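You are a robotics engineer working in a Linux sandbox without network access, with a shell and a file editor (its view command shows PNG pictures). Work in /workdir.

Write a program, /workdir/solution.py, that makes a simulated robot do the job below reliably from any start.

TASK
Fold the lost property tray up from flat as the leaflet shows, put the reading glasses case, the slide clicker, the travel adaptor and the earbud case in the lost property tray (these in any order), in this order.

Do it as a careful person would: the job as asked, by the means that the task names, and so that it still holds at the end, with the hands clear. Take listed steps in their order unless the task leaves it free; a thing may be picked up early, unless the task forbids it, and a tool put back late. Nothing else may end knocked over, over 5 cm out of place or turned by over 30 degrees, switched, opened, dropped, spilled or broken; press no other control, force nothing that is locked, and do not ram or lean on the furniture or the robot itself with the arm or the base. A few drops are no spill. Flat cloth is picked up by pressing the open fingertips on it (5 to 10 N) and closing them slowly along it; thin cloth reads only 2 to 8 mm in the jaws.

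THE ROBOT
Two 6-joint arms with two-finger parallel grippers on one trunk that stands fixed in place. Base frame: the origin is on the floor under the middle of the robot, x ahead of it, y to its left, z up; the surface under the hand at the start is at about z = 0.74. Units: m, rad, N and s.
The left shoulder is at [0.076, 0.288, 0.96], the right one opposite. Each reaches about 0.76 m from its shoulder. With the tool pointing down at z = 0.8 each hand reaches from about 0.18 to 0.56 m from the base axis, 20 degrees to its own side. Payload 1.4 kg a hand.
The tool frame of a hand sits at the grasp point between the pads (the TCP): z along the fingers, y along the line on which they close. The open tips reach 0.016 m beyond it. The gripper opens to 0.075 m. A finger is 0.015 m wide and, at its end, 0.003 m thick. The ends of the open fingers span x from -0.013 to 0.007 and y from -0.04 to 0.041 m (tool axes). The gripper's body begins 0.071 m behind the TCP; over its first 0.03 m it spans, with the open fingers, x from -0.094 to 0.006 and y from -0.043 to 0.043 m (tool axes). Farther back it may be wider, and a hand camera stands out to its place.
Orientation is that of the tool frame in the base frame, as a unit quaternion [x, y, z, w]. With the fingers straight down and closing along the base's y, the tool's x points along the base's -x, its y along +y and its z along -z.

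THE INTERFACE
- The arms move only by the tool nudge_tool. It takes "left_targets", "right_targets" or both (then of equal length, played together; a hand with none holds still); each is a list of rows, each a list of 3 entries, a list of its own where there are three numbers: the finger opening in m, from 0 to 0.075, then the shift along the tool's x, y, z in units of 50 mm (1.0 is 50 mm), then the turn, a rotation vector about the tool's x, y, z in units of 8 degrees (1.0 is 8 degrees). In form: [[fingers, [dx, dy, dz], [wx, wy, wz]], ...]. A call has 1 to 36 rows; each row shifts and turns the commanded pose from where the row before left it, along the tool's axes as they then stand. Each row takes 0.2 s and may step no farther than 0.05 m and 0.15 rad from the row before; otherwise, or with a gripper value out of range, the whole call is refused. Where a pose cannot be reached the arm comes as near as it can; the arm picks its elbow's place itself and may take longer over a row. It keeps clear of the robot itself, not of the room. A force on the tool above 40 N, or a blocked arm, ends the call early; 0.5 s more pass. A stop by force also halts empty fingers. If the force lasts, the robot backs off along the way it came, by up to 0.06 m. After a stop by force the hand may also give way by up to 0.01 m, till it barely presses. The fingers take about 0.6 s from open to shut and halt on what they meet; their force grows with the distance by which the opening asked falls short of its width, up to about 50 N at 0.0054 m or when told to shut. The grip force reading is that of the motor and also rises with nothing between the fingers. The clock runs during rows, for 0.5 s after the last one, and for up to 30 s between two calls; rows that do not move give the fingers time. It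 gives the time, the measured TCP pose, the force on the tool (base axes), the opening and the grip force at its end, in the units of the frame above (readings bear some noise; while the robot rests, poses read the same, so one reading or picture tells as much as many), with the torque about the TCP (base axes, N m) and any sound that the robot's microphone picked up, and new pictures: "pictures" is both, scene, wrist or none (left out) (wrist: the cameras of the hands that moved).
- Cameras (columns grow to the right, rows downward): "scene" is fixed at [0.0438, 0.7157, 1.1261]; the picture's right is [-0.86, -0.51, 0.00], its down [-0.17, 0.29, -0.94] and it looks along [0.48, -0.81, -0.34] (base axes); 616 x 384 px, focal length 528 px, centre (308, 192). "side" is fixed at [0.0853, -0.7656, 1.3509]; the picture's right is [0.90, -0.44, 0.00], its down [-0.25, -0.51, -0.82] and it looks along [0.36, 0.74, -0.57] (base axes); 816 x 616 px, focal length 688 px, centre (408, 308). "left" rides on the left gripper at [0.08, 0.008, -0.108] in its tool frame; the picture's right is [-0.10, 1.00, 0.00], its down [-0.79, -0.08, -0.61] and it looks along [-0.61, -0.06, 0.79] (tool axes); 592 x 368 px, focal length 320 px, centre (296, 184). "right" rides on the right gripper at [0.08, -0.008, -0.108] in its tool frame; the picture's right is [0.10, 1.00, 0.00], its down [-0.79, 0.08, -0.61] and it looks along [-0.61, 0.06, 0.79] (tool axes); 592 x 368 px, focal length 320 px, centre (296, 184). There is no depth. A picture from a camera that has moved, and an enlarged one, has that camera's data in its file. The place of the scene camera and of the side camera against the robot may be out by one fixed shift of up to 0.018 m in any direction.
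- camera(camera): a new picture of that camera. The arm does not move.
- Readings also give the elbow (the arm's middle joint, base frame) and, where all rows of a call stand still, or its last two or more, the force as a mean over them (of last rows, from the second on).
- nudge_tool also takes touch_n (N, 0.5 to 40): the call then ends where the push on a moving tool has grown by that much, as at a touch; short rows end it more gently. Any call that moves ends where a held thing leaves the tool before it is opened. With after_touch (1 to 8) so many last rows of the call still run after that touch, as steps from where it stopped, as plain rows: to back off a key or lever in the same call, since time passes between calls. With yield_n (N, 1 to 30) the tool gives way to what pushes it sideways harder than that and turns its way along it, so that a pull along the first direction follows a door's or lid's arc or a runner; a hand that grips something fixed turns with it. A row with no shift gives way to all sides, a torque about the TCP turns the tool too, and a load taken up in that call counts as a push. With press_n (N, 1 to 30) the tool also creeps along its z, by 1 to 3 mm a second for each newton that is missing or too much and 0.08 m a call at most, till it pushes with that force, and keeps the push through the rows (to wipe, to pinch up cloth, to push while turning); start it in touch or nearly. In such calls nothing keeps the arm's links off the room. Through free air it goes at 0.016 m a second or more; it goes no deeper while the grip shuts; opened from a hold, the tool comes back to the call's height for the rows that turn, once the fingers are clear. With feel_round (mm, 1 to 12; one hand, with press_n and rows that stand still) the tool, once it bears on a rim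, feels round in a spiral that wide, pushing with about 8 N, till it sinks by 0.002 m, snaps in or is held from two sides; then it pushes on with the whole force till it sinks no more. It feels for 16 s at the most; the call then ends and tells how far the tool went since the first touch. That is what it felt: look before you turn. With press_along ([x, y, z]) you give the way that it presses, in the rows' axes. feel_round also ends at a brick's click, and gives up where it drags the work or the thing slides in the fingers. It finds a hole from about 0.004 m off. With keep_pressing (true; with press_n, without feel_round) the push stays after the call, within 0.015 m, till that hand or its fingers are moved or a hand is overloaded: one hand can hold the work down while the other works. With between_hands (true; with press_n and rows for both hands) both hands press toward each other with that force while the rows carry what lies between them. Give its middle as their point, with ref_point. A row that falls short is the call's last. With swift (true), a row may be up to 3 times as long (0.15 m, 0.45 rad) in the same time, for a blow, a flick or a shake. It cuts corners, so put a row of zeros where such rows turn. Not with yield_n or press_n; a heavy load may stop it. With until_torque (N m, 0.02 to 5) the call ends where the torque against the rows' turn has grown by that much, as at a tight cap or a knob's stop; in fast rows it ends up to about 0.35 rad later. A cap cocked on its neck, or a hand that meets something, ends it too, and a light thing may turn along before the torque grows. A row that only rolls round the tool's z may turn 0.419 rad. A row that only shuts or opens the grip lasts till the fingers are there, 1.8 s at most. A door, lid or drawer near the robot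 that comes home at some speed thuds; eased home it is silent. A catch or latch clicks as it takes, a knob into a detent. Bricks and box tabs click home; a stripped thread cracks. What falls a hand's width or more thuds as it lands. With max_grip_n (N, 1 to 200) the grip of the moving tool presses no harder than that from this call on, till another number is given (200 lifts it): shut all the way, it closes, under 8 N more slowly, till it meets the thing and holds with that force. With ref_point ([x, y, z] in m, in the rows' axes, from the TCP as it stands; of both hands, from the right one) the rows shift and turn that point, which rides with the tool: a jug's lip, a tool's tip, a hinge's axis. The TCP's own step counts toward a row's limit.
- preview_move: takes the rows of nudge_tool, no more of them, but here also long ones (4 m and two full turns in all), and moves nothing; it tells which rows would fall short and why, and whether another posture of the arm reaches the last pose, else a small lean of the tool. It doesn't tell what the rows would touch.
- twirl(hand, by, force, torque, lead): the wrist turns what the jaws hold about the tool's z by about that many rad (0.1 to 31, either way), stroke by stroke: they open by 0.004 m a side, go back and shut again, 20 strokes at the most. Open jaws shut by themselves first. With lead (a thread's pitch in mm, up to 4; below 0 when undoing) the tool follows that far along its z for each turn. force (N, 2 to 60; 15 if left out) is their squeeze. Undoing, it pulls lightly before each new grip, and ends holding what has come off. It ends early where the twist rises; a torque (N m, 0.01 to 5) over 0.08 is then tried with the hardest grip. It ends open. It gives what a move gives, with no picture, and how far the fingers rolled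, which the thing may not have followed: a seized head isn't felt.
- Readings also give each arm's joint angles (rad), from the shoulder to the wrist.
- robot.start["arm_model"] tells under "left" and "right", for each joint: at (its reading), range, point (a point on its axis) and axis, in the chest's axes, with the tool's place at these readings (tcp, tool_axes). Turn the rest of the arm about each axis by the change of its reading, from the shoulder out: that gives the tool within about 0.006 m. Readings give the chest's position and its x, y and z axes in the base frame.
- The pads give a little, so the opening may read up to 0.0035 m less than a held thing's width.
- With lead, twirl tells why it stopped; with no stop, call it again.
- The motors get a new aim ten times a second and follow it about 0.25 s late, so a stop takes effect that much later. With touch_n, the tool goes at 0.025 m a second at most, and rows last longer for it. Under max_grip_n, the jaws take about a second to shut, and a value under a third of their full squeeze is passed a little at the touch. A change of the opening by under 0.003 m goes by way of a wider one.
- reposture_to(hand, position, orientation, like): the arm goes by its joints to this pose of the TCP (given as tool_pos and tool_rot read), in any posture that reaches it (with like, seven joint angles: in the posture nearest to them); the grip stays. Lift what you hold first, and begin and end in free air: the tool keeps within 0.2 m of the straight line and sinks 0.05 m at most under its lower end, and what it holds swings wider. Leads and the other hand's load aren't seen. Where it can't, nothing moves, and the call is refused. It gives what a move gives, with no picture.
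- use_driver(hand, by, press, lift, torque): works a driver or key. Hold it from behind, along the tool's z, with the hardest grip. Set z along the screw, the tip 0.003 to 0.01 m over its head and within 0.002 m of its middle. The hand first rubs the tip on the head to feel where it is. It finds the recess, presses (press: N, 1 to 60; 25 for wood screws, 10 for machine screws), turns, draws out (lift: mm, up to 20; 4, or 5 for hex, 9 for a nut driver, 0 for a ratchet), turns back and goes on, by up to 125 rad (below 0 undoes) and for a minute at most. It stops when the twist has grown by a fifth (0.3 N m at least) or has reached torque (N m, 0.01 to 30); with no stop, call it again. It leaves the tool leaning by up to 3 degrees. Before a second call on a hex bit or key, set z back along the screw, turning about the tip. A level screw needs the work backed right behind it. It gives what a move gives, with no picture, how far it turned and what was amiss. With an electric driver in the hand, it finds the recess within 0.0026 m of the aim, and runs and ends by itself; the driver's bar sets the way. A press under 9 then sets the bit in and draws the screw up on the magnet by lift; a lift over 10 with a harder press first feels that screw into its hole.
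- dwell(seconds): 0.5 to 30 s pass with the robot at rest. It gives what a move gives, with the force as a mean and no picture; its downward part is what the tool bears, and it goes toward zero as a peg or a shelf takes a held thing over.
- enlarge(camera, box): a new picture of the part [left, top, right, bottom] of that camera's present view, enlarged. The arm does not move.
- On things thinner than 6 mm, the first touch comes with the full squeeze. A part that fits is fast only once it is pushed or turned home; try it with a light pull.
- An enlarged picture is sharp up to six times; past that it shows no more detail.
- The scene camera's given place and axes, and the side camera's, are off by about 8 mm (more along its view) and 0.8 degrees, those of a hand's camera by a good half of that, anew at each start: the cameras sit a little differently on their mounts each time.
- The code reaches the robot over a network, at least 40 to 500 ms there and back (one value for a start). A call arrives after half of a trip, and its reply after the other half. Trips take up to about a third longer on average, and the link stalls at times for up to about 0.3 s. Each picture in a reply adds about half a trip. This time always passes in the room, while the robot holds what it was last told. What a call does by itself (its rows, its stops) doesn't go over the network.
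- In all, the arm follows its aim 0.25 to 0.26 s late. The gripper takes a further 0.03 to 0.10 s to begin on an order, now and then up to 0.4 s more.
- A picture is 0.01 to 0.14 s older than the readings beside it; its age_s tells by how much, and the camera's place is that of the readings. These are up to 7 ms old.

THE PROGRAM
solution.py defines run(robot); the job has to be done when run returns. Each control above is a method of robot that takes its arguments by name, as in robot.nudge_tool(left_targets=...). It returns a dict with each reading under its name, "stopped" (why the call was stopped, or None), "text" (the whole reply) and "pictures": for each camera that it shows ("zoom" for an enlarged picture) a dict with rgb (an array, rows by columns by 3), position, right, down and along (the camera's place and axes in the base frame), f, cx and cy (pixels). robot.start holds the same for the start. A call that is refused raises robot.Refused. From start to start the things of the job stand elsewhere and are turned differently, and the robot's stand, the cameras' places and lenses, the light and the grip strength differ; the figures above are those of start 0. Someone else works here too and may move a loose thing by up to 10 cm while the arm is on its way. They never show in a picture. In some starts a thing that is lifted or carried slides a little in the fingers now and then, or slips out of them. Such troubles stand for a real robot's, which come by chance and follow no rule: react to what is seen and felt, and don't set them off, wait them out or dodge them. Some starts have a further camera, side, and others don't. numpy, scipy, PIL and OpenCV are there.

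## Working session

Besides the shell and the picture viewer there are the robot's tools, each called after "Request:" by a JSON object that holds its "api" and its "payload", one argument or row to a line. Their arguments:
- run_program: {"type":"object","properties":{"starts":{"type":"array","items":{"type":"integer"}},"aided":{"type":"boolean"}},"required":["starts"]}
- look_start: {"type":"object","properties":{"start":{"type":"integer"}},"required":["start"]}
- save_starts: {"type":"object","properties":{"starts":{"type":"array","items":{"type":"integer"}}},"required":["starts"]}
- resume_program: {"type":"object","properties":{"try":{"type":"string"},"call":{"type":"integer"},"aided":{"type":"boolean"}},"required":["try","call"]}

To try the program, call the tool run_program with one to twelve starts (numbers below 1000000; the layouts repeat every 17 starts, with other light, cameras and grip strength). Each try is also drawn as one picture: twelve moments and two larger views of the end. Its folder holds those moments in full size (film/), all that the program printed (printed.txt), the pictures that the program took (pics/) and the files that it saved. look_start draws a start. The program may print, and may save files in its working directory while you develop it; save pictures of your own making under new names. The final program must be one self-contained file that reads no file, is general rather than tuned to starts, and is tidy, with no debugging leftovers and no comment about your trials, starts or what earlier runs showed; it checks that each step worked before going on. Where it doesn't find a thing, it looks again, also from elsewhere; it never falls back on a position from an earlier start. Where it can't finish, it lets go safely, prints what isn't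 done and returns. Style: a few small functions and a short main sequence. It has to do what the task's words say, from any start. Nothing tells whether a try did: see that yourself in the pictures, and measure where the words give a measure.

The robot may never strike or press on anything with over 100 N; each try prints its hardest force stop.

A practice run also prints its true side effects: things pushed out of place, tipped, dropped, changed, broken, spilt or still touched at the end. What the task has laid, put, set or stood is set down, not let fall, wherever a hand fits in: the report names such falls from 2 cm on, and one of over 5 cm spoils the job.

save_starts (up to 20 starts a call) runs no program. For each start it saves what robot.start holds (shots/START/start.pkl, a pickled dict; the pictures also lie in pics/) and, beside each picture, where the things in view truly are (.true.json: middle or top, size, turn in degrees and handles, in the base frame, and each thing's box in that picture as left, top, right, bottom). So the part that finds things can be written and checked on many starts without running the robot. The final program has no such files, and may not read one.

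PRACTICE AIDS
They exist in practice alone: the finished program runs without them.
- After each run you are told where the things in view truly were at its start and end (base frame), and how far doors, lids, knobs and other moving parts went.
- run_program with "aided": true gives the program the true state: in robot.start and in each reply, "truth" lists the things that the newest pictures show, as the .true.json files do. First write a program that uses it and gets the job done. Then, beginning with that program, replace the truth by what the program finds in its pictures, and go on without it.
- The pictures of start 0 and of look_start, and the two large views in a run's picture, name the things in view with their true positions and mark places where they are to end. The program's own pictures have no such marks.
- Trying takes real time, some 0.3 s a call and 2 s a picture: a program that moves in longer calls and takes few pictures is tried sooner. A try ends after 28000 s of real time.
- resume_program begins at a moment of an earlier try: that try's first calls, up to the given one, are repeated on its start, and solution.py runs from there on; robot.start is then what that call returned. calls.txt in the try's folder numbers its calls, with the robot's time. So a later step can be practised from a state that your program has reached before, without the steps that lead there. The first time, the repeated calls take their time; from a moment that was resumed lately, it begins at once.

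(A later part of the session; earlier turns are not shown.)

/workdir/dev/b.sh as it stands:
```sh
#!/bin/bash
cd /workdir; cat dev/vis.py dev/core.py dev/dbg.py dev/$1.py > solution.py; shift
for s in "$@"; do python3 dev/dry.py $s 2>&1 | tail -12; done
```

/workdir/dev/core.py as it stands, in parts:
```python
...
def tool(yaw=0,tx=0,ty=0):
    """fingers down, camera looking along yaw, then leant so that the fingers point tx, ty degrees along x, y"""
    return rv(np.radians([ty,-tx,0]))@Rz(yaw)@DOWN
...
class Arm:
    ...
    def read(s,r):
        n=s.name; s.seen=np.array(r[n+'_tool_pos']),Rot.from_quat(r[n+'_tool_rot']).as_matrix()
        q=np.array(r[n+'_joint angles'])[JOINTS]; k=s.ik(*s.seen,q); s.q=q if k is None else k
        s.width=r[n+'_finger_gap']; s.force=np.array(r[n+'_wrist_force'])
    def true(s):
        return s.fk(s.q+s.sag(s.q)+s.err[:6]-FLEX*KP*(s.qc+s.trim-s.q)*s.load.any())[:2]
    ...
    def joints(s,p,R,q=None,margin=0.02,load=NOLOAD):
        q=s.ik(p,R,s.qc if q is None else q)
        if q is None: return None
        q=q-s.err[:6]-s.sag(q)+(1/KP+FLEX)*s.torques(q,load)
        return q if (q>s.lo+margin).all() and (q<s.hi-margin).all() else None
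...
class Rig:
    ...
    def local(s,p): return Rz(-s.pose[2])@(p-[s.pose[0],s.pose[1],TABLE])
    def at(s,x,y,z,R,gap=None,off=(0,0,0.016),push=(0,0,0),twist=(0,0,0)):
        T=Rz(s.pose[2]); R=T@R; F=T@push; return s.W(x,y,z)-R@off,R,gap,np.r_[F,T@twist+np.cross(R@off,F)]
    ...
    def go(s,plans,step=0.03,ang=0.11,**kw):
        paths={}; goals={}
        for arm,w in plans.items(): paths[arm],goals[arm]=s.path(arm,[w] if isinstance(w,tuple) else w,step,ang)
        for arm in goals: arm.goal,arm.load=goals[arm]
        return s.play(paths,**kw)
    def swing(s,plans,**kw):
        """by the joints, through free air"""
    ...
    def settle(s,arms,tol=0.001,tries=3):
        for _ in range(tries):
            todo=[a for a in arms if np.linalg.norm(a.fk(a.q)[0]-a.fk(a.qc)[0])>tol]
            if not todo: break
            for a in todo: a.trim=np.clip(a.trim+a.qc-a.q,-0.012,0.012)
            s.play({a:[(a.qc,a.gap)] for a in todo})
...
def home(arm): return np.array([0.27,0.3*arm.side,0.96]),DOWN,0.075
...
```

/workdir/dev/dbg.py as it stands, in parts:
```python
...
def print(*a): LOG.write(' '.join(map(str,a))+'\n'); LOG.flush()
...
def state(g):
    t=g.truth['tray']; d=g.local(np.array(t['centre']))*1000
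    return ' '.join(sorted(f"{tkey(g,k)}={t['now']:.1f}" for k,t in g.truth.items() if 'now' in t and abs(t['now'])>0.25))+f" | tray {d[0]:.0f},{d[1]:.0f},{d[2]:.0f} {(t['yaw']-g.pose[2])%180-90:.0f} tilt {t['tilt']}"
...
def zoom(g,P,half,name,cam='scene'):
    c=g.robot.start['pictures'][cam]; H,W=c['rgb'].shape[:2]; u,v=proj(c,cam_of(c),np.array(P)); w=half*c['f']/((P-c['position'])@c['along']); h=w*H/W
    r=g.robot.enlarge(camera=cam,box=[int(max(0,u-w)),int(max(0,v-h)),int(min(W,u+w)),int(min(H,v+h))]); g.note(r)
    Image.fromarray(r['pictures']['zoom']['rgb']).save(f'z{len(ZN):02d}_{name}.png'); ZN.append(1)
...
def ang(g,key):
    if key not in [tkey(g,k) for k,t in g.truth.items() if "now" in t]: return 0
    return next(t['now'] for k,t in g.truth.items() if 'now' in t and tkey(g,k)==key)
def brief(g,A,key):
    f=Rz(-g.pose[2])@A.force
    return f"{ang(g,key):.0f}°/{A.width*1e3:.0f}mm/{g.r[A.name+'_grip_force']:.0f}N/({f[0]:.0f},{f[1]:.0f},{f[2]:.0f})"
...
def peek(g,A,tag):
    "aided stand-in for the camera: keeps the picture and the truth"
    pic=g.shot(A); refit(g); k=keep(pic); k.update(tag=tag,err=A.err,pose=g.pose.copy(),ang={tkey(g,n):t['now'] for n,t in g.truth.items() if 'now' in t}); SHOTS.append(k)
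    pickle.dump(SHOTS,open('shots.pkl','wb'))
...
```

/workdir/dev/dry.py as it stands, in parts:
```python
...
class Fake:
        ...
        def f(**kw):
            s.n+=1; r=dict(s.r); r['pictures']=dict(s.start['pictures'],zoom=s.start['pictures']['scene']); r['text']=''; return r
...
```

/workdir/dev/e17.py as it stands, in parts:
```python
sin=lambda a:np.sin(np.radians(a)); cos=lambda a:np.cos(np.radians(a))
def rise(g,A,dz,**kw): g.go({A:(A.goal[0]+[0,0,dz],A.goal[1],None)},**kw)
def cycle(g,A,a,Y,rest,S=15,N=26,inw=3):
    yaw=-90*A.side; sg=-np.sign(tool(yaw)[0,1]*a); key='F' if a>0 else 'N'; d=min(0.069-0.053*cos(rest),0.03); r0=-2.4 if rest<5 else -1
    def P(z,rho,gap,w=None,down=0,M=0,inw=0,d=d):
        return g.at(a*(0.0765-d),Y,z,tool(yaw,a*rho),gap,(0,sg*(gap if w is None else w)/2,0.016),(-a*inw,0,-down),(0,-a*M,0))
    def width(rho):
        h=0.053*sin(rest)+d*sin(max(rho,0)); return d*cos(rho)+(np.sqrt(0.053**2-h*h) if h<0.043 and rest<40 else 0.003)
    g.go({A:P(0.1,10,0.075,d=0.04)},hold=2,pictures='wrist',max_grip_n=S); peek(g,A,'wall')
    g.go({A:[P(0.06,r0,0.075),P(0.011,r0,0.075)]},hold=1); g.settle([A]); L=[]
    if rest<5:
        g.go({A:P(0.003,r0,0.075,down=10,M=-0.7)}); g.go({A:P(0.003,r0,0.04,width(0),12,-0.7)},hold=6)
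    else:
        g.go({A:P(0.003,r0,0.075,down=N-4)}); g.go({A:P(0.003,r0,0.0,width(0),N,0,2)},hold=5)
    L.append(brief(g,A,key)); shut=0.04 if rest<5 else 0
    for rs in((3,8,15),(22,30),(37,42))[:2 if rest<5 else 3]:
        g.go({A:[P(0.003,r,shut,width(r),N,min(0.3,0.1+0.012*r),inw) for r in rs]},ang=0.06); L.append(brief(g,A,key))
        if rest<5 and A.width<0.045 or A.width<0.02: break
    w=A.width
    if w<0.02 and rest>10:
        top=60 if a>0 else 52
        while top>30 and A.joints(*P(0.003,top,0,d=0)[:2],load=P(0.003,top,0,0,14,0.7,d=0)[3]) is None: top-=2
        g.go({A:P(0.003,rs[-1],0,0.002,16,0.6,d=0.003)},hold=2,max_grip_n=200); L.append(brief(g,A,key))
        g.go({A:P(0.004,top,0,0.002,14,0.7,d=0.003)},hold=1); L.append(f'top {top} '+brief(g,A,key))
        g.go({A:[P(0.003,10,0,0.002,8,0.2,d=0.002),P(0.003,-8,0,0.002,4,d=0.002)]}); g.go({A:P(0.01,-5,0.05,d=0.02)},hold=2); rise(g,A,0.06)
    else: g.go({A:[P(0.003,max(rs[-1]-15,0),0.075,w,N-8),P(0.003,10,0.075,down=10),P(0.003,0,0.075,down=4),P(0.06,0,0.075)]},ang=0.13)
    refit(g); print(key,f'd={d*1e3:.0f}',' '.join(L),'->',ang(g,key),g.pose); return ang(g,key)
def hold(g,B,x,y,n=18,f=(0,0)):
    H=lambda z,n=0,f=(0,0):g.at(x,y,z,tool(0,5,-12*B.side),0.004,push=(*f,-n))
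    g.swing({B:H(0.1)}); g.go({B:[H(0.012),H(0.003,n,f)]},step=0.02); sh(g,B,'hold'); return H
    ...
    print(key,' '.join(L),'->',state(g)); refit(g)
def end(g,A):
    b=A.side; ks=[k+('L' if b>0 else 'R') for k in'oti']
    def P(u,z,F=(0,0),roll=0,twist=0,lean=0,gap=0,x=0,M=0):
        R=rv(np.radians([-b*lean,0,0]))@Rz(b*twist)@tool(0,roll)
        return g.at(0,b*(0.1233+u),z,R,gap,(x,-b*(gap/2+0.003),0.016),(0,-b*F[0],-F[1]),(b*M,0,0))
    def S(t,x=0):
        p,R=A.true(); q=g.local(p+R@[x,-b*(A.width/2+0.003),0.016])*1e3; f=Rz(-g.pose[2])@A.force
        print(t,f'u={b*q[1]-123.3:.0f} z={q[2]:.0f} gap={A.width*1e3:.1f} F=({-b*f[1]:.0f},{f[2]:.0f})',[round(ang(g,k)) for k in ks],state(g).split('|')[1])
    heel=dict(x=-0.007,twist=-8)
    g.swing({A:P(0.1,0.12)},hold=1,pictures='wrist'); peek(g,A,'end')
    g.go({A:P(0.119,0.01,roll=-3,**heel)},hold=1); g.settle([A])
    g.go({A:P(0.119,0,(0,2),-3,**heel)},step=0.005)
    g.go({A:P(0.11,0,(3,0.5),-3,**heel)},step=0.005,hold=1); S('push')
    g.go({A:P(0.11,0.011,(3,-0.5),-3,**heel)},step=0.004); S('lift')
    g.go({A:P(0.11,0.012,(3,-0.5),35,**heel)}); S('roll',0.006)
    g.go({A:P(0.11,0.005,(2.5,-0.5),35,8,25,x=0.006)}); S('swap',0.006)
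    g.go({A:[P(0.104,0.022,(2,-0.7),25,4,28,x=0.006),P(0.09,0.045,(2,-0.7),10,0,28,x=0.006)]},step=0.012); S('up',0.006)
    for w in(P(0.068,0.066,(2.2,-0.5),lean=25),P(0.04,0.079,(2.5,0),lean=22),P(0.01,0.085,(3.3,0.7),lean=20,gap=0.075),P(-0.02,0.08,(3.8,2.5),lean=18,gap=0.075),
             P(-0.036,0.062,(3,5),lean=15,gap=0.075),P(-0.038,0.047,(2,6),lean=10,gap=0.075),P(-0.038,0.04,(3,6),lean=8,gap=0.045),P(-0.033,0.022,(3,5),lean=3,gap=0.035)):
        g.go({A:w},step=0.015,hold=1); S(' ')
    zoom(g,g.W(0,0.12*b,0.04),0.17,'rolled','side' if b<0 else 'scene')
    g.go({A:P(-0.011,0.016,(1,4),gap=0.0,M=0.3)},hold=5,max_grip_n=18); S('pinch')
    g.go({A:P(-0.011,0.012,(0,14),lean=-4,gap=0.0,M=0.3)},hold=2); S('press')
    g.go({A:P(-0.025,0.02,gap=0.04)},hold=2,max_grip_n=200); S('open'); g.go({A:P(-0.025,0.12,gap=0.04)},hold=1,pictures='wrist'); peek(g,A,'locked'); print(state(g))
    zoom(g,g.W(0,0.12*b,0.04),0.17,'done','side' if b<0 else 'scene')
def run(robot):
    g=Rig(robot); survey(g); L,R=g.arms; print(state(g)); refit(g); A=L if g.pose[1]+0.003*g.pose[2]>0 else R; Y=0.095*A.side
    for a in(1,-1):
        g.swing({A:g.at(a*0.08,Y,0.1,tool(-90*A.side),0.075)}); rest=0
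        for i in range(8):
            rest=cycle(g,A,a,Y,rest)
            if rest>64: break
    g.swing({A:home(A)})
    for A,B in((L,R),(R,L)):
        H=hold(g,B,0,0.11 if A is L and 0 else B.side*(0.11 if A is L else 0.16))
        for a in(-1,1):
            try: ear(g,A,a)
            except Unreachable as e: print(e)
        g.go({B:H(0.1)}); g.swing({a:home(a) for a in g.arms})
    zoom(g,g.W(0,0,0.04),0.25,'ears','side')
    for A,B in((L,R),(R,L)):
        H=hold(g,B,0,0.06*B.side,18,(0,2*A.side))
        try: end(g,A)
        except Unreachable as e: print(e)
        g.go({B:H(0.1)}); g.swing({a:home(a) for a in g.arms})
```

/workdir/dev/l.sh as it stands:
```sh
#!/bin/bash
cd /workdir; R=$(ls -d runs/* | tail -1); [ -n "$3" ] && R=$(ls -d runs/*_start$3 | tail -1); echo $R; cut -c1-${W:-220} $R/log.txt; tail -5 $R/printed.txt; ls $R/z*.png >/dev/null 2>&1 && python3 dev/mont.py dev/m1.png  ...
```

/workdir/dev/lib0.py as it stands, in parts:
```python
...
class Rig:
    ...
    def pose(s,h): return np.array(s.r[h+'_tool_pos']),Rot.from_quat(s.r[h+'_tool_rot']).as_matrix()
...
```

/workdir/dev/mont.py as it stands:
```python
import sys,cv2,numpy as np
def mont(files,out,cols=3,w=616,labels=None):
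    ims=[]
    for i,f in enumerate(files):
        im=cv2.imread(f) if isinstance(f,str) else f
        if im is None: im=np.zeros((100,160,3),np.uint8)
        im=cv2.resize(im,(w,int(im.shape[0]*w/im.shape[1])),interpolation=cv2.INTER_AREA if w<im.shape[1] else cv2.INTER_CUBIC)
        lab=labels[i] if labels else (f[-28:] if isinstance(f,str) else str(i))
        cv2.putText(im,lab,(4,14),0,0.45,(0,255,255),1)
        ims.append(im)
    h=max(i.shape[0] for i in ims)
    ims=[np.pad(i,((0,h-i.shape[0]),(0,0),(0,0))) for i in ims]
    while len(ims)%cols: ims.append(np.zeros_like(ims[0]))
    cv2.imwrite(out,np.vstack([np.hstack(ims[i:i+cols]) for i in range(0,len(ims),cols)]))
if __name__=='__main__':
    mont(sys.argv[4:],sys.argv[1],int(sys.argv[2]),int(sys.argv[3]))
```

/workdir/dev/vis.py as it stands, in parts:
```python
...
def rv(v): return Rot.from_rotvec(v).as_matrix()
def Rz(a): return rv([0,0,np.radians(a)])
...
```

View /workdir/dev/m1.png

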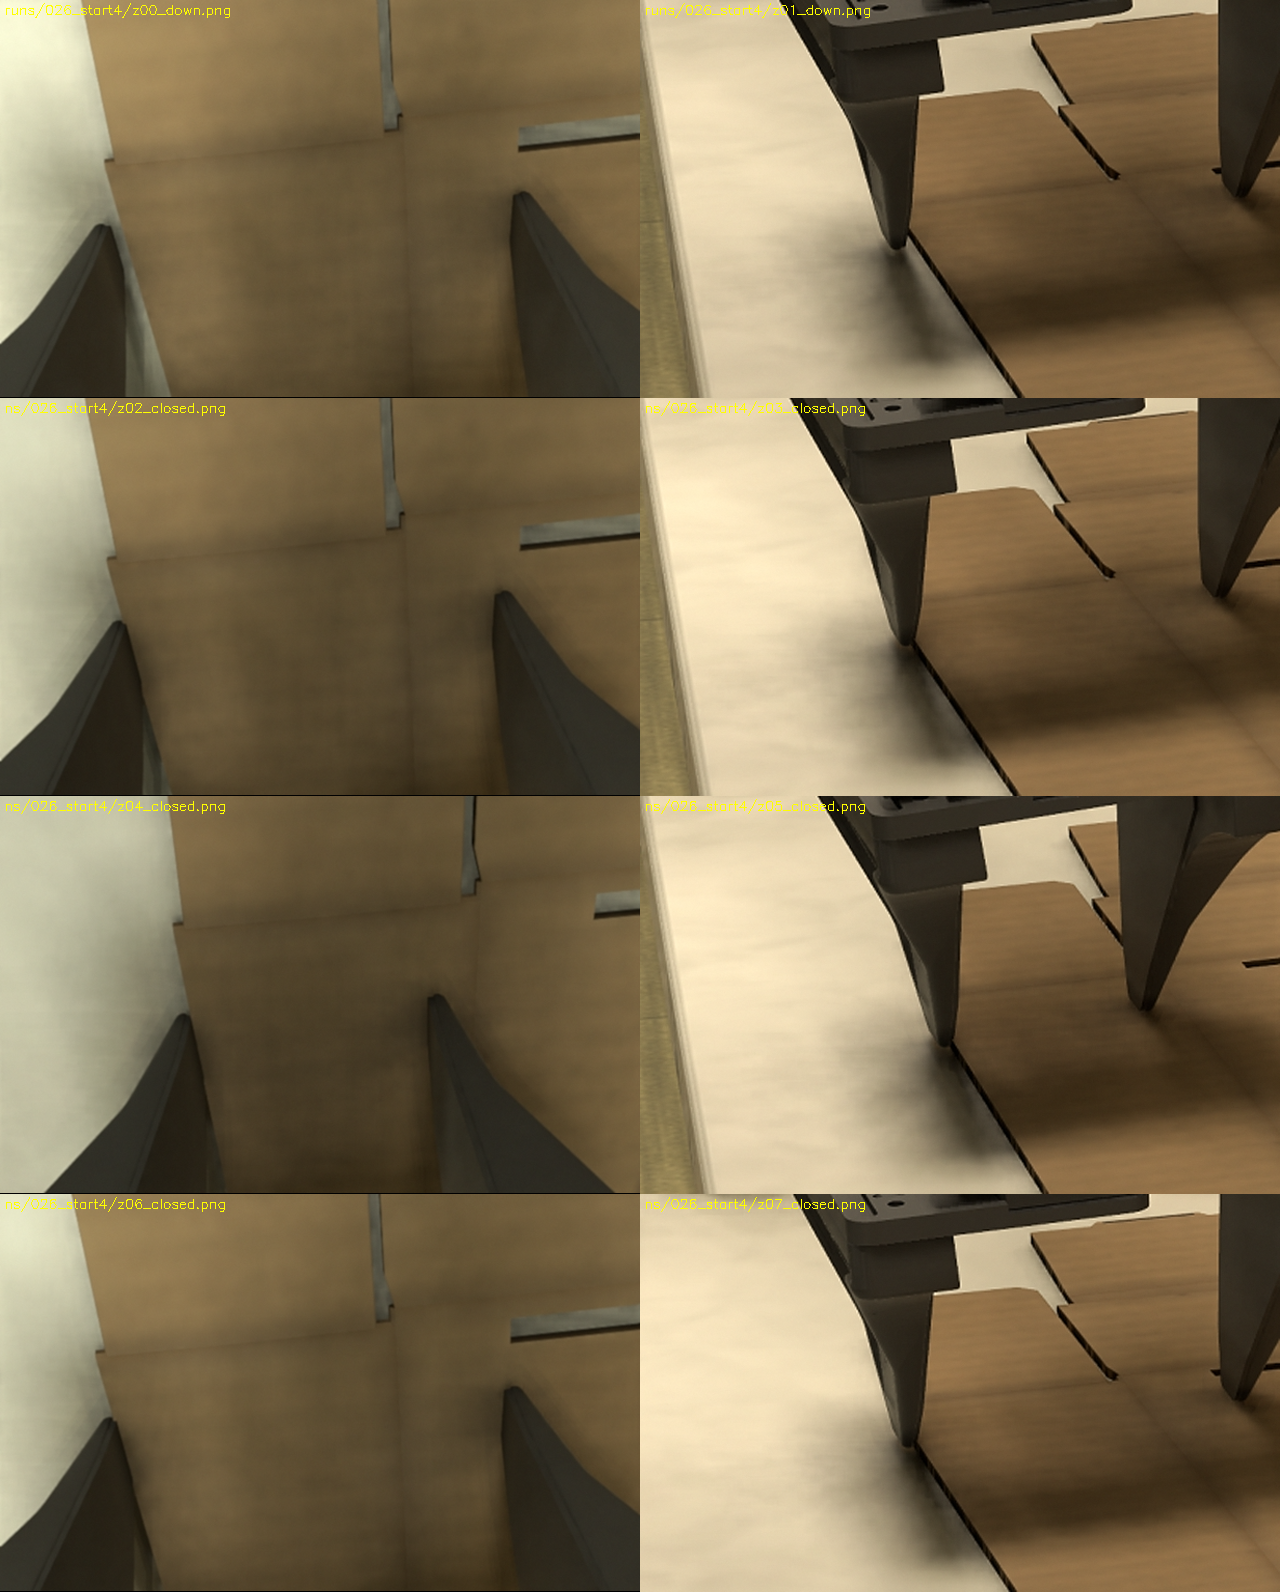

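```bash
cd /workdir && python3 - <<'E'
s=open('dev/e17.py').read()
i=s.index('def cycle'); j=s.index('def hold'); k=s.index('def end'); m=s.index('def run')
wall='''def tip(g,A,off):
    p,R=A.true(); return g.local(p+R@np.array(off))
def wall_pose(g,A,a,Y):
    yaw=-90*A.side; sg=-np.sign(tool(yaw)[0,1]*a)
    def P(d,z,rho,gap,w=None,down=0,M=0,inw=0,finger=1):
        return g.at(a*(0.0765-d),Y,z,tool(yaw,a*rho),gap,(0,finger*sg*(gap if w is None else w)/2,0.016),(-a*inw,0,-down),(0,-a*M,0))
    return P,sg
def first(g,A,a,Y,N=25,inw=3):
    P,sg=wall_pose(g,A,a,Y); key='F' if a>0 else 'N'; e=-0.053
    g.go({A:[P(e-0.011,0.05,-6,0.075,finger=-1),P(e-0.011,0.009,-6,0.075,finger=-1)]},hold=1,max_grip_n=200)
    g.go({A:[P(e-0.011,0,-6,0.075,down=4,finger=-1),P(e+0.003,0,-6,0.075,down=3,inw=2,finger=-1)]},step=0.006)
    x=a*tip(g,A,(0,-sg*0.0375,0.016))[0]-0.1293; L=[f'edge {x*1e3:.0f}',brief(g,A,key)]; x=min(x,0)
    g.go({A:[P(0.019-x,0.003,-2.4,0.072,None,14,-0.4,1),P(0.016-x,0.003,-2.4,0.069,None,N,-0.1,inw)]},hold=1); L.append(brief(g,A,key))
    W=[P(max(w-0.053,0)-x,0.003,r,w,None,N,min(0.3,0.1+0.012*r),inw) for w,r in zip(np.arange(0.0658,0.045,-0.0032),(2,6,11,16,21,26,31))]
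    g.go({A:W[:4]}); L.append(brief(g,A,key)); g.go({A:W[4:]}); L.append(brief(g,A,key))
    g.go({A:[P(-x,0.003,15,0.075,0.053,N-10),P(-x,0.003,5,0.075,down=5),P(-x,0.06,0,0.075)]},ang=0.13)
    return L
def cycle(g,A,a,Y,rest,S=15,N=24,inw=3):
    Q,sg=wall_pose(g,A,a,Y); key='F' if a>0 else 'N'; d=min(0.068-0.053*cos(rest),0.03)
    P=lambda *k,d=d,**kw:Q(d,*k,**kw)
    def width(rho):
        h=0.053*sin(rest)+d*sin(max(rho,0)); return d*cos(rho)+(np.sqrt(0.053**2-h*h) if h<0.043 and rest<40 else 0.003)
    g.go({A:[P(0.06,-1,0.075),P(0.011,-1,0.075)]},hold=1,max_grip_n=S); g.settle([A]); L=[]
    g.go({A:P(0.003,-1,0.075,down=N-4)}); g.go({A:P(0.003,-1,0.0,width(0),N,0,2)},hold=5)
    L.append(brief(g,A,key))
    for rs in((3,8,15),(22,30),(37,42)):
        g.go({A:[P(0.003,r,0,width(r),N,min(0.3,0.1+0.012*r),inw) for r in rs]},ang=0.06); L.append(brief(g,A,key))
        if A.width<0.02: break
    w=A.width
    if w<0.02 and rest>10:
        top=62 if a>0 else 54
        while top>30 and A.joints(*P(0.003,top,0,d=0)[:2],load=P(0.003,top,0,0,14,0.7,d=0)[3]) is None: top-=2
        g.go({A:P(0.003,rs[-1],0,0.002,16,0.6,d=0.003)},hold=2,max_grip_n=200); L.append(brief(g,A,key))
        g.go({A:P(0.004,top,0,0.002,14,0.7,d=0.003)},hold=1); L.append(f'top {top} '+brief(g,A,key))
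        g.go({A:[P(0.003,10,0,0.002,8,0.2,d=0.002),P(0.003,-8,0,0.002,4,d=0.002)]}); g.go({A:P(0.01,-5,0.05,d=0.02)},hold=2); rise(g,A,0.06)
    else: g.go({A:[P(0.003,max(rs[-1]-15,0),0.075,w,N-8),P(0.003,10,0.075,down=10),P(0.003,0,0.075,down=4),P(0.06,0,0.075)]},ang=0.13)
    return L
def wall(g,A,a):
    Y=0.095*A.side; key='F' if a>0 else 'N'; g.swing({A:g.at(a*0.06,Y,0.11,tool(-90*A.side),0.075)})
    for i in range(9):
        g.go({A:wall_pose(g,A,a,Y)[0](0.04,0.11,10,0.075)},hold=2,pictures='both'); peek(g,A,'wall'); rest=ang(g,key); print('  ->',rest,g.pose)
        if rest>64: break
        print(key,*(first(g,A,a,Y) if rest<5 else cycle(g,A,a,Y,rest)))
'''
end='''def end(g,A):
    b=A.side; ks=[k+('L' if b>0 else 'R') for k in'oti']; ref=[1]
    off=lambda x,gap:(x,b*gap/2 if ref[0] else -b*(gap/2+0.003),0.016)
    def P(u,z,F=(0,0),roll=0,twist=0,lean=0,gap=0.075,x=0,M=0):
        R=rv(np.radians([-b*lean,0,0]))@Rz(b*twist)@tool(0,roll)
        return g.at(0,b*(0.1233+u),z,R,gap,off(x,gap),(0,-b*F[0],-F[1]),(b*M,0,0))
    def S(t,x=0):
        q=tip(g,A,off(x,A.width))*1e3; f=Rz(-g.pose[2])@A.force
        print(t,f'u={b*q[1]-123.3:.0f} z={q[2]:.0f} gap={A.width*1e3:.1f} F=({-b*f[1]:.0f},{f[2]:.0f})',[round(ang(g,k)) for k in ks],state(g).split('|')[1])
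    heel=dict(x=-0.007,twist=-8,lean=5)
    g.swing({A:P(0.13,0.12)},hold=1,pictures='both'); peek(g,A,'end')
    for i in range(3):
        g.go({A:P(0.121,0.01,roll=-3,**heel)},hold=1)
        g.go({A:P(0.121,0,(0,3),-3,**heel)},step=0.005); z0=tip(g,A,off(-0.007,0.075))[2]
        g.go({A:P(0.11,z0,(4,0.5),-3,**heel)},step=0.005,hold=1); S('push',-0.007); z=z0+0.011
        for k in range(3):
            g.go({A:P(0.11,z,(3.5,-0.5),-3,**heel)},step=0.004); miss=z0+0.01-tip(g,A,off(-0.007,0.075))[2]; S('lift',-0.007)
            if miss<0.002: break
            z+=miss
        g.go({A:P(0.11,z,(3.5,-0.5),35,**heel)}); S('roll',0.006)
        g.go({A:P(0.11,z-0.006,(3,-0.5),35,8,22,x=0.006)}); S('swap',0.006)
        g.go({A:[P(0.104,0.024,(2,-0.7),25,4,28,x=0.006),P(0.09,0.045,(2,-0.7),10,0,28,x=0.006)]},step=0.012); S('up',0.006)
        if ang(g,ks[0])>5: break
        g.go({A:P(0.13,0.06)})
    for w in(P(0.066,0.06,(2.5,-0.5),lean=25),P(0.035,0.07,(3,0),lean=18),P(0.005,0.075,(4,0.7),lean=10)):
        g.go({A:w},step=0.015,hold=1); S(' ')
    g.go({A:[P(0.05,0.07,(1,0),lean=10),P(0.1,0.085),P(0.13,0.12)]},hold=1,pictures='both'); peek(g,A,'raised'); S('free'); ref[0]=0
    g.go({A:[P(0.11,0.09,gap=0.01,lean=20),P(0.095,0.05,gap=0.01,lean=25)]},hold=1); S('behind')
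    for w in(P(0.066,0.06,(1.5,0),lean=25,gap=0.01),P(0.04,0.074,(2.5,0),lean=22,gap=0.01),P(0.01,0.083,(3.3,0.7),lean=20),P(-0.02,0.08,(3.8,2.5),lean=18),
             P(-0.036,0.062,(3,5),lean=15),P(-0.038,0.047,(2,6),lean=10),P(-0.038,0.04,(3,6),lean=8,gap=0.045),P(-0.033,0.022,(3,5),lean=3,gap=0.035)):
        g.go({A:w},step=0.015,hold=1); S(' ')
    zoom(g,g.W(0,0.12*b,0.04),0.17,'rolled','side' if b<0 else 'scene')
    g.go({A:P(-0.011,0.016,(1,4),gap=0.0,M=0.3)},hold=5,max_grip_n=18); S('pinch')
    g.go({A:P(-0.011,0.012,(0,14),lean=-4,gap=0.0,M=0.3)},hold=2); S('press')
    g.go({A:P(-0.025,0.02,gap=0.04)},hold=2,max_grip_n=200); S('open'); g.go({A:P(-0.025,0.12,gap=0.04)},hold=1,pictures='both'); peek(g,A,'locked'); print(state(g))
    zoom(g,g.W(0,0.12*b,0.04),0.17,'done','side' if b<0 else 'scene')
'''
run=s[m:]
a=run.index("    for a in(1,-1):"); b=run.index("    g.swing({A:home(A)})")
run=run[:a]+"    for a in(1,-1): wall(g,A,a)\n"+run[b:]
open('dev/e19.py','w').write(s[:i]+wall+s[j:k].replace("pictures='wrist'","pictures='both'")+end+run)
E
dev/b.sh e19 4; grep -i reach /tmp/dry/log.txt
```

```text
Traceback (most recent call last):
  File "/workdir/dev/dry.py", line 39, in <module>
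    G={}; exec(src,G); G['calibrate']=lambda g,p:None; G['run'](Fake(int(sys.argv[1]))); print('dry done')
                                                       ~~~~~~~~^^^^^^^^^^^^^^^^^^^^^^^^
  File "<string>", line 446, in run
  File "<string>", line 393, in wall
  File "<string>", line 360, in first
  File "<string>", line 205, in go
  File "<string>", line 180, in path
Unreachable: left hand cannot reach [0.504 0.105 0.81 ]
```

Request:
{"api": "run_program", "payload": {
  "starts": [4],
  "aided": true
}}

```text
start 4: the program ran to its end; ended at 460 s after 256 calls; force stops 2, the hardest at 40 N; side effects: none; picture: runs/027_start4/film.png
truly, at the start (base frame, m): lost property tray middle [0.401, -0.001, 0.741], turned 97.0 degrees; reading glasses case middle [0.439, 0.33, 0.756], turned -54.0 degrees; lost property tray inside top [0.397, -0.002, 0.743], turned 97.0 degrees; slide clicker middle [0.426, -0.485, 0.75], turned 120.0 degrees; travel adaptor middle [0.309, -0.352, 0.759], turned -102.0 degrees; earbud case middle [0.292, 0.314, 0.752], turned 23.0 degrees; lost property tray right back ear middle [0.282, 0.14, 0.741], turned to 0.0 degrees (shut 90.0, open 0.0); lost property tray right outer wall middle [0.384, 0.148, 0.741], turned to 0.0 degrees (shut 90.0, open 0.0); lost property tray right wall top middle [0.38, 0.177, 0.741], turned to 0.0 degrees (shut 90.0, open 0.0); lost property tray right inner wall middle [0.377, 0.207, 0.741], turned to 0.0 degrees (shut 90.0, open 0.0); lost property tray back wall middle [0.299, -0.013, 0.741], turned to 0.0 degrees (shut 90.0, open 0.0); lost property tray right front ear middle [0.485, 0.164, 0.741], turned to 0.0 degrees (shut 90.0, open 0.0); lost property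 tray left back ear middle [0.318, -0.166, 0.741], turned to 0.0 degrees (shut 90.0, open 0.0); lost property tray front wall middle [0.504, 0.011, 0.741], turned to 0.0 degrees (shut 90.0, open 0.0); lost property tray left wall top middle [0.422, -0.18, 0.741], turned to 0.0 degrees (shut 90.0, open 0.0); lost property tray left outer wall middle [0.419, -0.15, 0.741], turned to 0.0 degrees (shut 90.0, open 0.0)
truly, at the end (base frame, m): lost property tray middle [0.431, -0.008, 0.741], turned 87.0 degrees; reading glasses case middle [0.439, 0.33, 0.756], turned -54.0 degrees; lost property tray inside top [0.427, -0.008, 0.743], turned 87.0 degrees; slide clicker middle [0.426, -0.485, 0.75], turned 120.0 degrees; travel adaptor middle [0.309, -0.352, 0.759], turned -102.0 degrees; earbud case middle [0.292, 0.314, 0.752], turned 23.0 degrees; lost property tray right inner wall middle [0.438, 0.148, 0.819], turned to 15.2 degrees (shut 90.0, open 0.0); lost property tray left back ear middle [0.323, -0.158, 0.742], turned to 0.3 degrees (shut 90.0, open 0.0); lost property tray right back ear middle [0.337, 0.151, 0.742], turned to 0.6 degrees (shut 90.0, open 0.0); lost property tray left inner wall middle [0.422, -0.217, 0.743], turned to 0.2 degrees (shut 90.0, open 0.0); lost property tray right wall top middle [0.438, 0.145, 0.79], turned to 13.2 degrees (shut 90.0, open 0.0); lost property tray left wall top middle [0.423, -0.188, 0.742], turned to 0.3 degrees (shut 90.0, open 0.0); lost property tray left outer wall middle [0.425, -0.158, 0.742], turned to 0.8 degrees (shut 90.0, open 0.0); lost property tray right outer wall middle [0.438, 0.129, 0.764], turned to 57.6 degrees (shut 90.0, open 0.0); lost property tray left front ear middle [0.526, -0.167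, 0.742], turned to 0.3 degrees (shut 90.0, open 0.0); lost property tray back wall middle [0.328, -0.003, 0.742], turned to 0.0 degrees (shut 90.0, open 0.0)
truly, parts that move: lost property tray right back ear turns from 90 (shut) to 0 (open) degrees: 0 at the start, 0 to 0.9 on the way, 0.6 at the end; lost property tray right outer wall turns from 90 (shut) to 0 (open) degrees: 0 at the start, -0.2 to 141 on the way, 57.6 at the end; lost property tray right wall top turns from 90 (shut) to 0 (open) degrees: 0 at the start, -0.1 to 13.2 on the way, 13.2 at the end; lost property tray right inner wall turns from 90 (shut) to 0 (open) degrees: 0 at the start, -0.1 to 15.2 on the way, 15.2 at the end; lost property tray back wall turns from 90 (shut) to 0 (open) degrees: 0 at the start, 0 to 0.1 on the way, 0 at the end; lost property tray right front ear turns from 90 (shut) to 0 (open) degrees: 0 at the start, 0 to 1.4 on the way, 0.6 at the end; lost property tray left back ear turns from 90 (shut) to 0 (open) degrees: 0 at the start, 0 to 0.4 on the way, 0.3 at the end; lost property tray front wall turns from 90 (shut) to 0 (open) degrees: 0 at the start, -0.3 to 1.4 on the way, 0 at the end
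```

```bash
cd /workdir && W=190 dev/l.sh 3 500
```

```text
runs/027_start4
coarse [0.41 0.   6.  ]
CAL [ 0.3932 -0.0026  6.8538] 1311 1635 0.18 [2, 2] [(array([ 0.5, -0.7, -0.4,  2. ,  1.1,  1.5]), array([-0.5,  0.2, -2. ])), (array([ 1.2, -0.9, -0.3,  1.3,  2.5, -1.5]), array([-1.4, -2.9
 | tray 8,1,1 0 tilt 0
  -> 0.0 [ 0.3932 -0.0026  6.8538]
F edge 4 0°/75mm/0N/(8,-4,2) 0°/69mm/0N/(-3,2,26) 1°/55mm/0N/(6,-3,27) 1°/46mm/0N/(2,-2,31)
  -> 1.1 [ 0.3942 -0.0026  6.8538]
F edge 1 1°/75mm/2N/(6,-3,3) 1°/69mm/0N/(-1,1,26) 0°/55mm/0N/(6,-3,27) 0°/45mm/0N/(-1,0,29)
  -> 0.2 [ 0.3932 -0.0036  6.8538]
F edge 5 0°/75mm/1N/(9,-2,3) 0°/69mm/0N/(2,0,25) 0°/56mm/0N/(2,-1,28) 0°/46mm/0N/(-0,-2,29)
  -> 0.2 [ 0.3942 -0.0036  6.8538]
F edge 5 0°/75mm/0N/(8,-3,3) 0°/69mm/0N/(3,-2,26) 0°/55mm/0N/(5,-3,27) 0°/46mm/0N/(2,-6,29)
  -> 0.1 [ 0.3932 -0.0046  6.8538]
F edge 5 0°/75mm/0N/(7,-2,3) 0°/69mm/1N/(0,1,26) 0°/56mm/0N/(4,-2,27) 0°/46mm/0N/(2,-2,29)
  -> 0.1 [ 0.3942 -0.0046  6.8538]
STOP stopped in row 3 (left hand): the force on the tool passed its limit at 40 N (the readings are from after the stop); the commanded pose is now the measured one []
F edge 3 0°/75mm/0N/(10,-6,3) 0°/68mm/0N/(1,0,26) 1°/55mm/0N/(2,-3,28) 1°/46mm/0N/(-0,0,1)
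  -> 1.3 [ 0.3952 -0.0046  6.8538]
F edge -11 -0°/75mm/0N/(13,-7,8) -0°/68mm/0N/(-5,3,28) 0°/56mm/0N/(4,-1,30) 0°/46mm/0N/(-2,0,33)
  -> 0.1 [ 0.3952 -0.0046  6.8538]
F edge -10 -0°/75mm/1N/(-8,7,9) -0°/68mm/0N/(-6,3,30) 0°/55mm/0N/(5,-3,31) 0°/45mm/0N/(-0,-1,35)
  -> 0.1 [ 0.3942 -0.0056  6.8538]
F edge -10 -0°/75mm/0N/(-7,8,10) -0°/69mm/0N/(-1,0,29) 0°/56mm/0N/(4,-1,30) 0°/45mm/0N/(2,-3,34)
  -> 0.0 [ 0.3932 -0.0056  6.8538]
N edge 16 0°/75mm/0N/(-7,2,9) 0°/68mm/0N/(-4,-0,30) 0°/55mm/0N/(-2,1,31) 0°/46mm/0N/(-0,1,31)
  -> 0.1 [ 0.3972 -0.0056  5.8538]
N edge 14 0°/75mm/1N/(-2,-5,7) 0°/69mm/0N/(-3,-1,31) 0°/56mm/0N/(-1,1,31) 0°/45mm/0N/(2,2,30)
  -> 0.1 [ 0.4002 -0.0066  4.8538]
N edge 12 0°/75mm/0N/(-6,4,7) 0°/68mm/0N/(-3,-2,30) 0°/55mm/0N/(-1,2,30) 0°/45mm/0N/(0,1,29)
  -> 0.1 [ 0.4032 -0.0076  2.8538]
N edge 16 0°/75mm/0N/(-9,4,10) 0°/69mm/0N/(-4,1,30) 0°/56mm/0N/(-4,3,31) 0°/46mm/0N/(-3,3,30)
  -> 0.1 [ 0.4072 -0.0086  1.8538]
N edge 15 0°/74mm/0N/(-2,-3,8) 0°/69mm/0N/(-3,-0,30) 0°/55mm/0N/(-2,1,28) 0°/46mm/0N/(-3,2,30)
  -> 0.1 [ 0.4122 -0.0096  0.8538]
N edge 15 0°/75mm/0N/(-7,2,7) 0°/68mm/0N/(-3,-2,32) 0°/56mm/0N/(3,-3,30) 0°/45mm/0N/(-1,2,30)
  -> 0.1 [ 0.4182 -0.0116 -0.1462]
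N edge 15 0°/75mm/0N/(-6,3,7) 0°/68mm/0N/(-1,-4,30) 0°/55mm/0N/(-3,1,30) 0°/45mm/0N/(-5,2,31)
  -> 0.1 [ 0.4232 -0.0126 -1.1462]
N edge 16 0°/75mm/0N/(-3,-0,5) 0°/69mm/0N/(-3,-2,31) 0°/56mm/0N/(-4,0,29) 0°/45mm/0N/(3,-2,31)
  -> 0.1 [ 0.4262 -0.0136 -2.1462]
N edge 14 0°/75mm/0N/(-9,4,8) 0°/69mm/0N/(-4,-1,32) 0°/56mm/0N/(-2,2,29) 0°/45mm/0N/(2,-2,31)
hold [[-2, -112, 6], [-2, -115, 6]] 2.8 0.2 [ 0  0 21] eFL=0.8 eNL=0.4 eNR=0.3 | tray 13,0,1 -1 tilt 0
eNL 0°/0mm/46N/(-2,0,1) 0°/0mm/46N/(-5,3,-0) 0°/0mm/46N/(7,-5,-1) -> eFL=0.8 eNL=0.4 eNR=0.3 | tray 8,2,1 0 tilt 0
left hand cannot reach [0.549 0.153 0.876]
hold [[-13, 167, 2], [-13, 162, 3]] 4.5 0.1 [ 2  1 26] eFL=0.8 eNL=0.4 eNR=0.3 tL=1.2 | tray 6,1,2 -1 tilt 0
eNR 0°/0mm/46N/(-2,-0,0) 0°/0mm/46N/(-2,-1,-0) 0°/0mm/46N/(6,4,-4) -> eFL=0.8 eNL=0.4 tL=1.2 | tray 8,2,2 0 tilt 0
eFR 0°/0mm/46N/(3,1,-0) 0°/0mm/45N/(7,3,-2) 0°/0mm/46N/(-5,-3,0) -> eFL=0.7 eNL=0.4 tL=1.2 | tray 8,2,2 0 tilt 0
hold [[-3, -61, 7], [-3, -65, 6]] 4.5 0.1 [ 0 -2 22] eFL=0.7 eNL=0.4 oL=0.7 tL=1.2 | tray 7,2,1 1 tilt 0
push u=126 z=-2 gap=75.0 F=(-7,7) [1, 1, 0]  tray 8,2,1 0 tilt 0
lift u=110 z=-2 gap=75.0 F=(-3,3) [1, 1, 0]  tray 8,3,1 0 tilt 0
lift u=110 z=-1 gap=75.0 F=(-3,-4) [1, 1, 0]  tray 8,3,1 0 tilt 0
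lift u=110 z=6 gap=75.0 F=(-2,-4) [4, 2, 1]  tray 8,3,1 0 tilt 0
roll u=110 z=2 gap=75.0 F=(-2,-1) [4, 2, 2]  tray 8,3,1 0 tilt 0
swap u=107 z=3 gap=75.0 F=(-1,1) [4, 2, 2]  tray 8,2,1 0 tilt 0
up u=98 z=28 gap=75.0 F=(-3,0) [14, 9, 8]  tray 8,2,1 0 tilt 0
  u=72 z=48 gap=75.0 F=(-2,-0) [30, 12, 11]  tray 8,2,1 0 tilt 0
  u=34 z=55 gap=75.0 F=(-4,1) [58, 6, 5]  tray 8,2,1 0 tilt 0
  u=-6 z=61 gap=75.0 F=(-3,1) [94, 3, 2]  tray 8,2,1 0 tilt 0
free u=134 z=98 gap=75.0 F=(1,-1) [45, 1, 1]  tray 8,2,1 0 tilt 0
behind u=99 z=34 gap=10.0 F=(0,0) [45, 1, 1]  tray 8,3,1 0 tilt 0
  u=66 z=40 gap=10.0 F=(-1,-0) [48, 1, 1]  tray 8,3,1 0 tilt 0
  u=32 z=56 gap=10.0 F=(-1,-1) [67, 2, 2]  tray 8,3,1 0 tilt 0
  u=5 z=65 gap=75.0 F=(-1,-0) [85, 3, 2]  tray 8,3,1 0 tilt 0
  u=-23 z=63 gap=75.0 F=(-1,0) [109, 3, 2]  tray 8,3,1 0 tilt 0
  u=-41 z=45 gap=75.1 F=(-3,6) [131, 2, 2]  tray 8,3,1 0 tilt 0
  u=-43 z=35 gap=75.1 F=(1,6) [140, 2, 1]  tray 8,3,1 0 tilt 0
  u=-38 z=30 gap=44.9 F=(-5,8) [140, 1, 1]  tray 8,3,1 0 tilt 0
  u=-37 z=29 gap=34.7 F=(-4,11) [141, 1, 1]  tray 8,3,1 0 tilt 0
pinch u=-1 z=-2 gap=0.2 F=(2,1) [114, 2, 2]  tray 7,3,1 0 tilt 0
press u=-2 z=-1 gap=0.2 F=(-1,16) [119, 2, 2]  tray 7,3,1 0 tilt 0
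open u=-4 z=0 gap=39.7 F=(3,-4) [114, 2, 1]  tray 7,3,1 0 tilt 0
eFL=0.7 eNL=0.3 iL=1.7 oL=96.5 tL=1.8 | tray 8,2,1 0 tilt 0
STOP stopped in row 9 (left hand): the force on the tool passed its limit at 40 N (the readings are from after the stop); the commanded pose is now the measured one []
hold [[-6, 80, 4], [-6, 77, 4]] 3.2 0.0 [1 0 0] eFL=0.9 eNL=0.9 eNR=0.4 iL=15.2 oL=56.2 oR=0.4 tL=13.2 | tray 4,-13,1 0 tilt 0
push u=87 z=2 gap=74.9 F=(-1,1) [1, 0, 0]  tray 8,23,1 0 tilt 0
lift u=86 z=9 gap=74.9 F=(-3,0) [1, 0, 0]  tray 8,23,1 0 tilt 0
roll u=87 z=8 gap=74.9 F=(-0,-1) [1, 0, 0]  tray 8,23,1 0 tilt 0
swap u=90 z=13 gap=74.9 F=(1,0) [1, 0, 0]  tray 8,23,1 0 tilt 0
up u=77 z=52 gap=74.9 F=(0,0) [0, 0, 0]  tray 8,23,1 0 tilt 0
push u=87 z=2 gap=74.9 F=(-1,-0) [0, 0, 0]  tray 8,23,1 0 tilt 0
lift u=87 z=10 gap=74.9 F=(-1,-2) [0, 0, 0]  tray 8,23,1 0 tilt 0
roll u=87 z=8 gap=74.9 F=(0,-1) [0, 0, 0]  tray 8,23,1 0 tilt 0
swap u=89 z=11 gap=74.9 F=(0,2) [0, 0, 0]  tray 8,23,1 0 tilt 0
up u=78 z=51 gap=74.9 F=(-1,-0) [0, 0, 0]  tray 8,23,1 0 tilt 0
push u=87 z=2 gap=74.9 F=(-2,0) [1, 0, 0]  tray 8,23,1 0 tilt 0
lift u=88 z=10 gap=74.9 F=(1,-1) [1, 0, 0]  tray 8,23,1 0 tilt 0
roll u=86 z=8 gap=74.9 F=(0,-2) [1, 0, 0]  tray 8,23,1 0 tilt 0
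swap u=89 z=12 gap=74.9 F=(1,-2) [1, 0, 0]  tray 8,23,1 0 tilt 0
up u=76 z=51 gap=74.9 F=(1,-1) [1, 0, 0]  tray 8,23,1 0 tilt 0
  u=50 z=65 gap=74.9 F=(0,-1) [1, 0, 0]  tray 8,23,1 0 tilt 0
  u=15 z=77 gap=74.9 F=(-2,0) [1, 0, 0]  tray 8,23,1 0 tilt 0
  u=-23 z=81 gap=74.9 F=(-1,0) [1, 0, 0]  tray 8,23,1 0 tilt 0
free u=150 z=118 gap=74.9 F=(1,-2) [1, 0, 0]  tray 8,2,1 0 tilt 0
behind u=93 z=53 gap=10.0 F=(-1,1) [1, 0, 0]  tray 8,2,1 0 tilt 0
  u=59 z=58 gap=10.0 F=(-0,-1) [1, 0, 0]  tray 8,2,1 0 tilt 0
  u=26 z=74 gap=10.0 F=(-1,-1) [1, 0, 0]  tray 8,2,1 0 tilt 0
  u=-5 z=90 gap=75.0 F=(0,-2) [1, 0, 0]  tray 8,2,1 0 tilt 0
  u=-36 z=83 gap=75.0 F=(-0,1) [1, 0, 0]  tray 8,2,1 0 tilt 0
  u=-44 z=55 gap=75.0 F=(-1,1) [1, 0, 0]  tray 8,2,1 0 tilt 0
  u=-40 z=33 gap=75.0 F=(-1,0) [1, 0, 0]  tray 8,2,1 0 tilt 0
  u=-48 z=31 gap=45.0 F=(-2,2) [1, 0, 0]  tray 8,2,1 0 tilt 0
  u=-47 z=15 gap=35.1 F=(-4,0) [1, 0, 0]  tray 8,2,1 0 tilt 0
pinch u=-13 z=8 gap=7.0 F=(3,-2) [1, 0, 0]  tray 8,2,1 0 tilt 0
press u=-8 z=4 gap=0.0 F=(-0,10) [1, 0, 0]  tray 8,2,1 0 tilt 0
open u=-27 z=17 gap=40.1 F=(-1,1) [1, 0, 0]  tray 8,2,1 0 tilt 0
eFL=0.6 eFR=0.3 eNL=0.6 eNR=0.3 iL=15.2 oL=57.6 oR=0.8 tL=13.2 tR=0.3 | tray 8,2,1 0 tilt 0
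```

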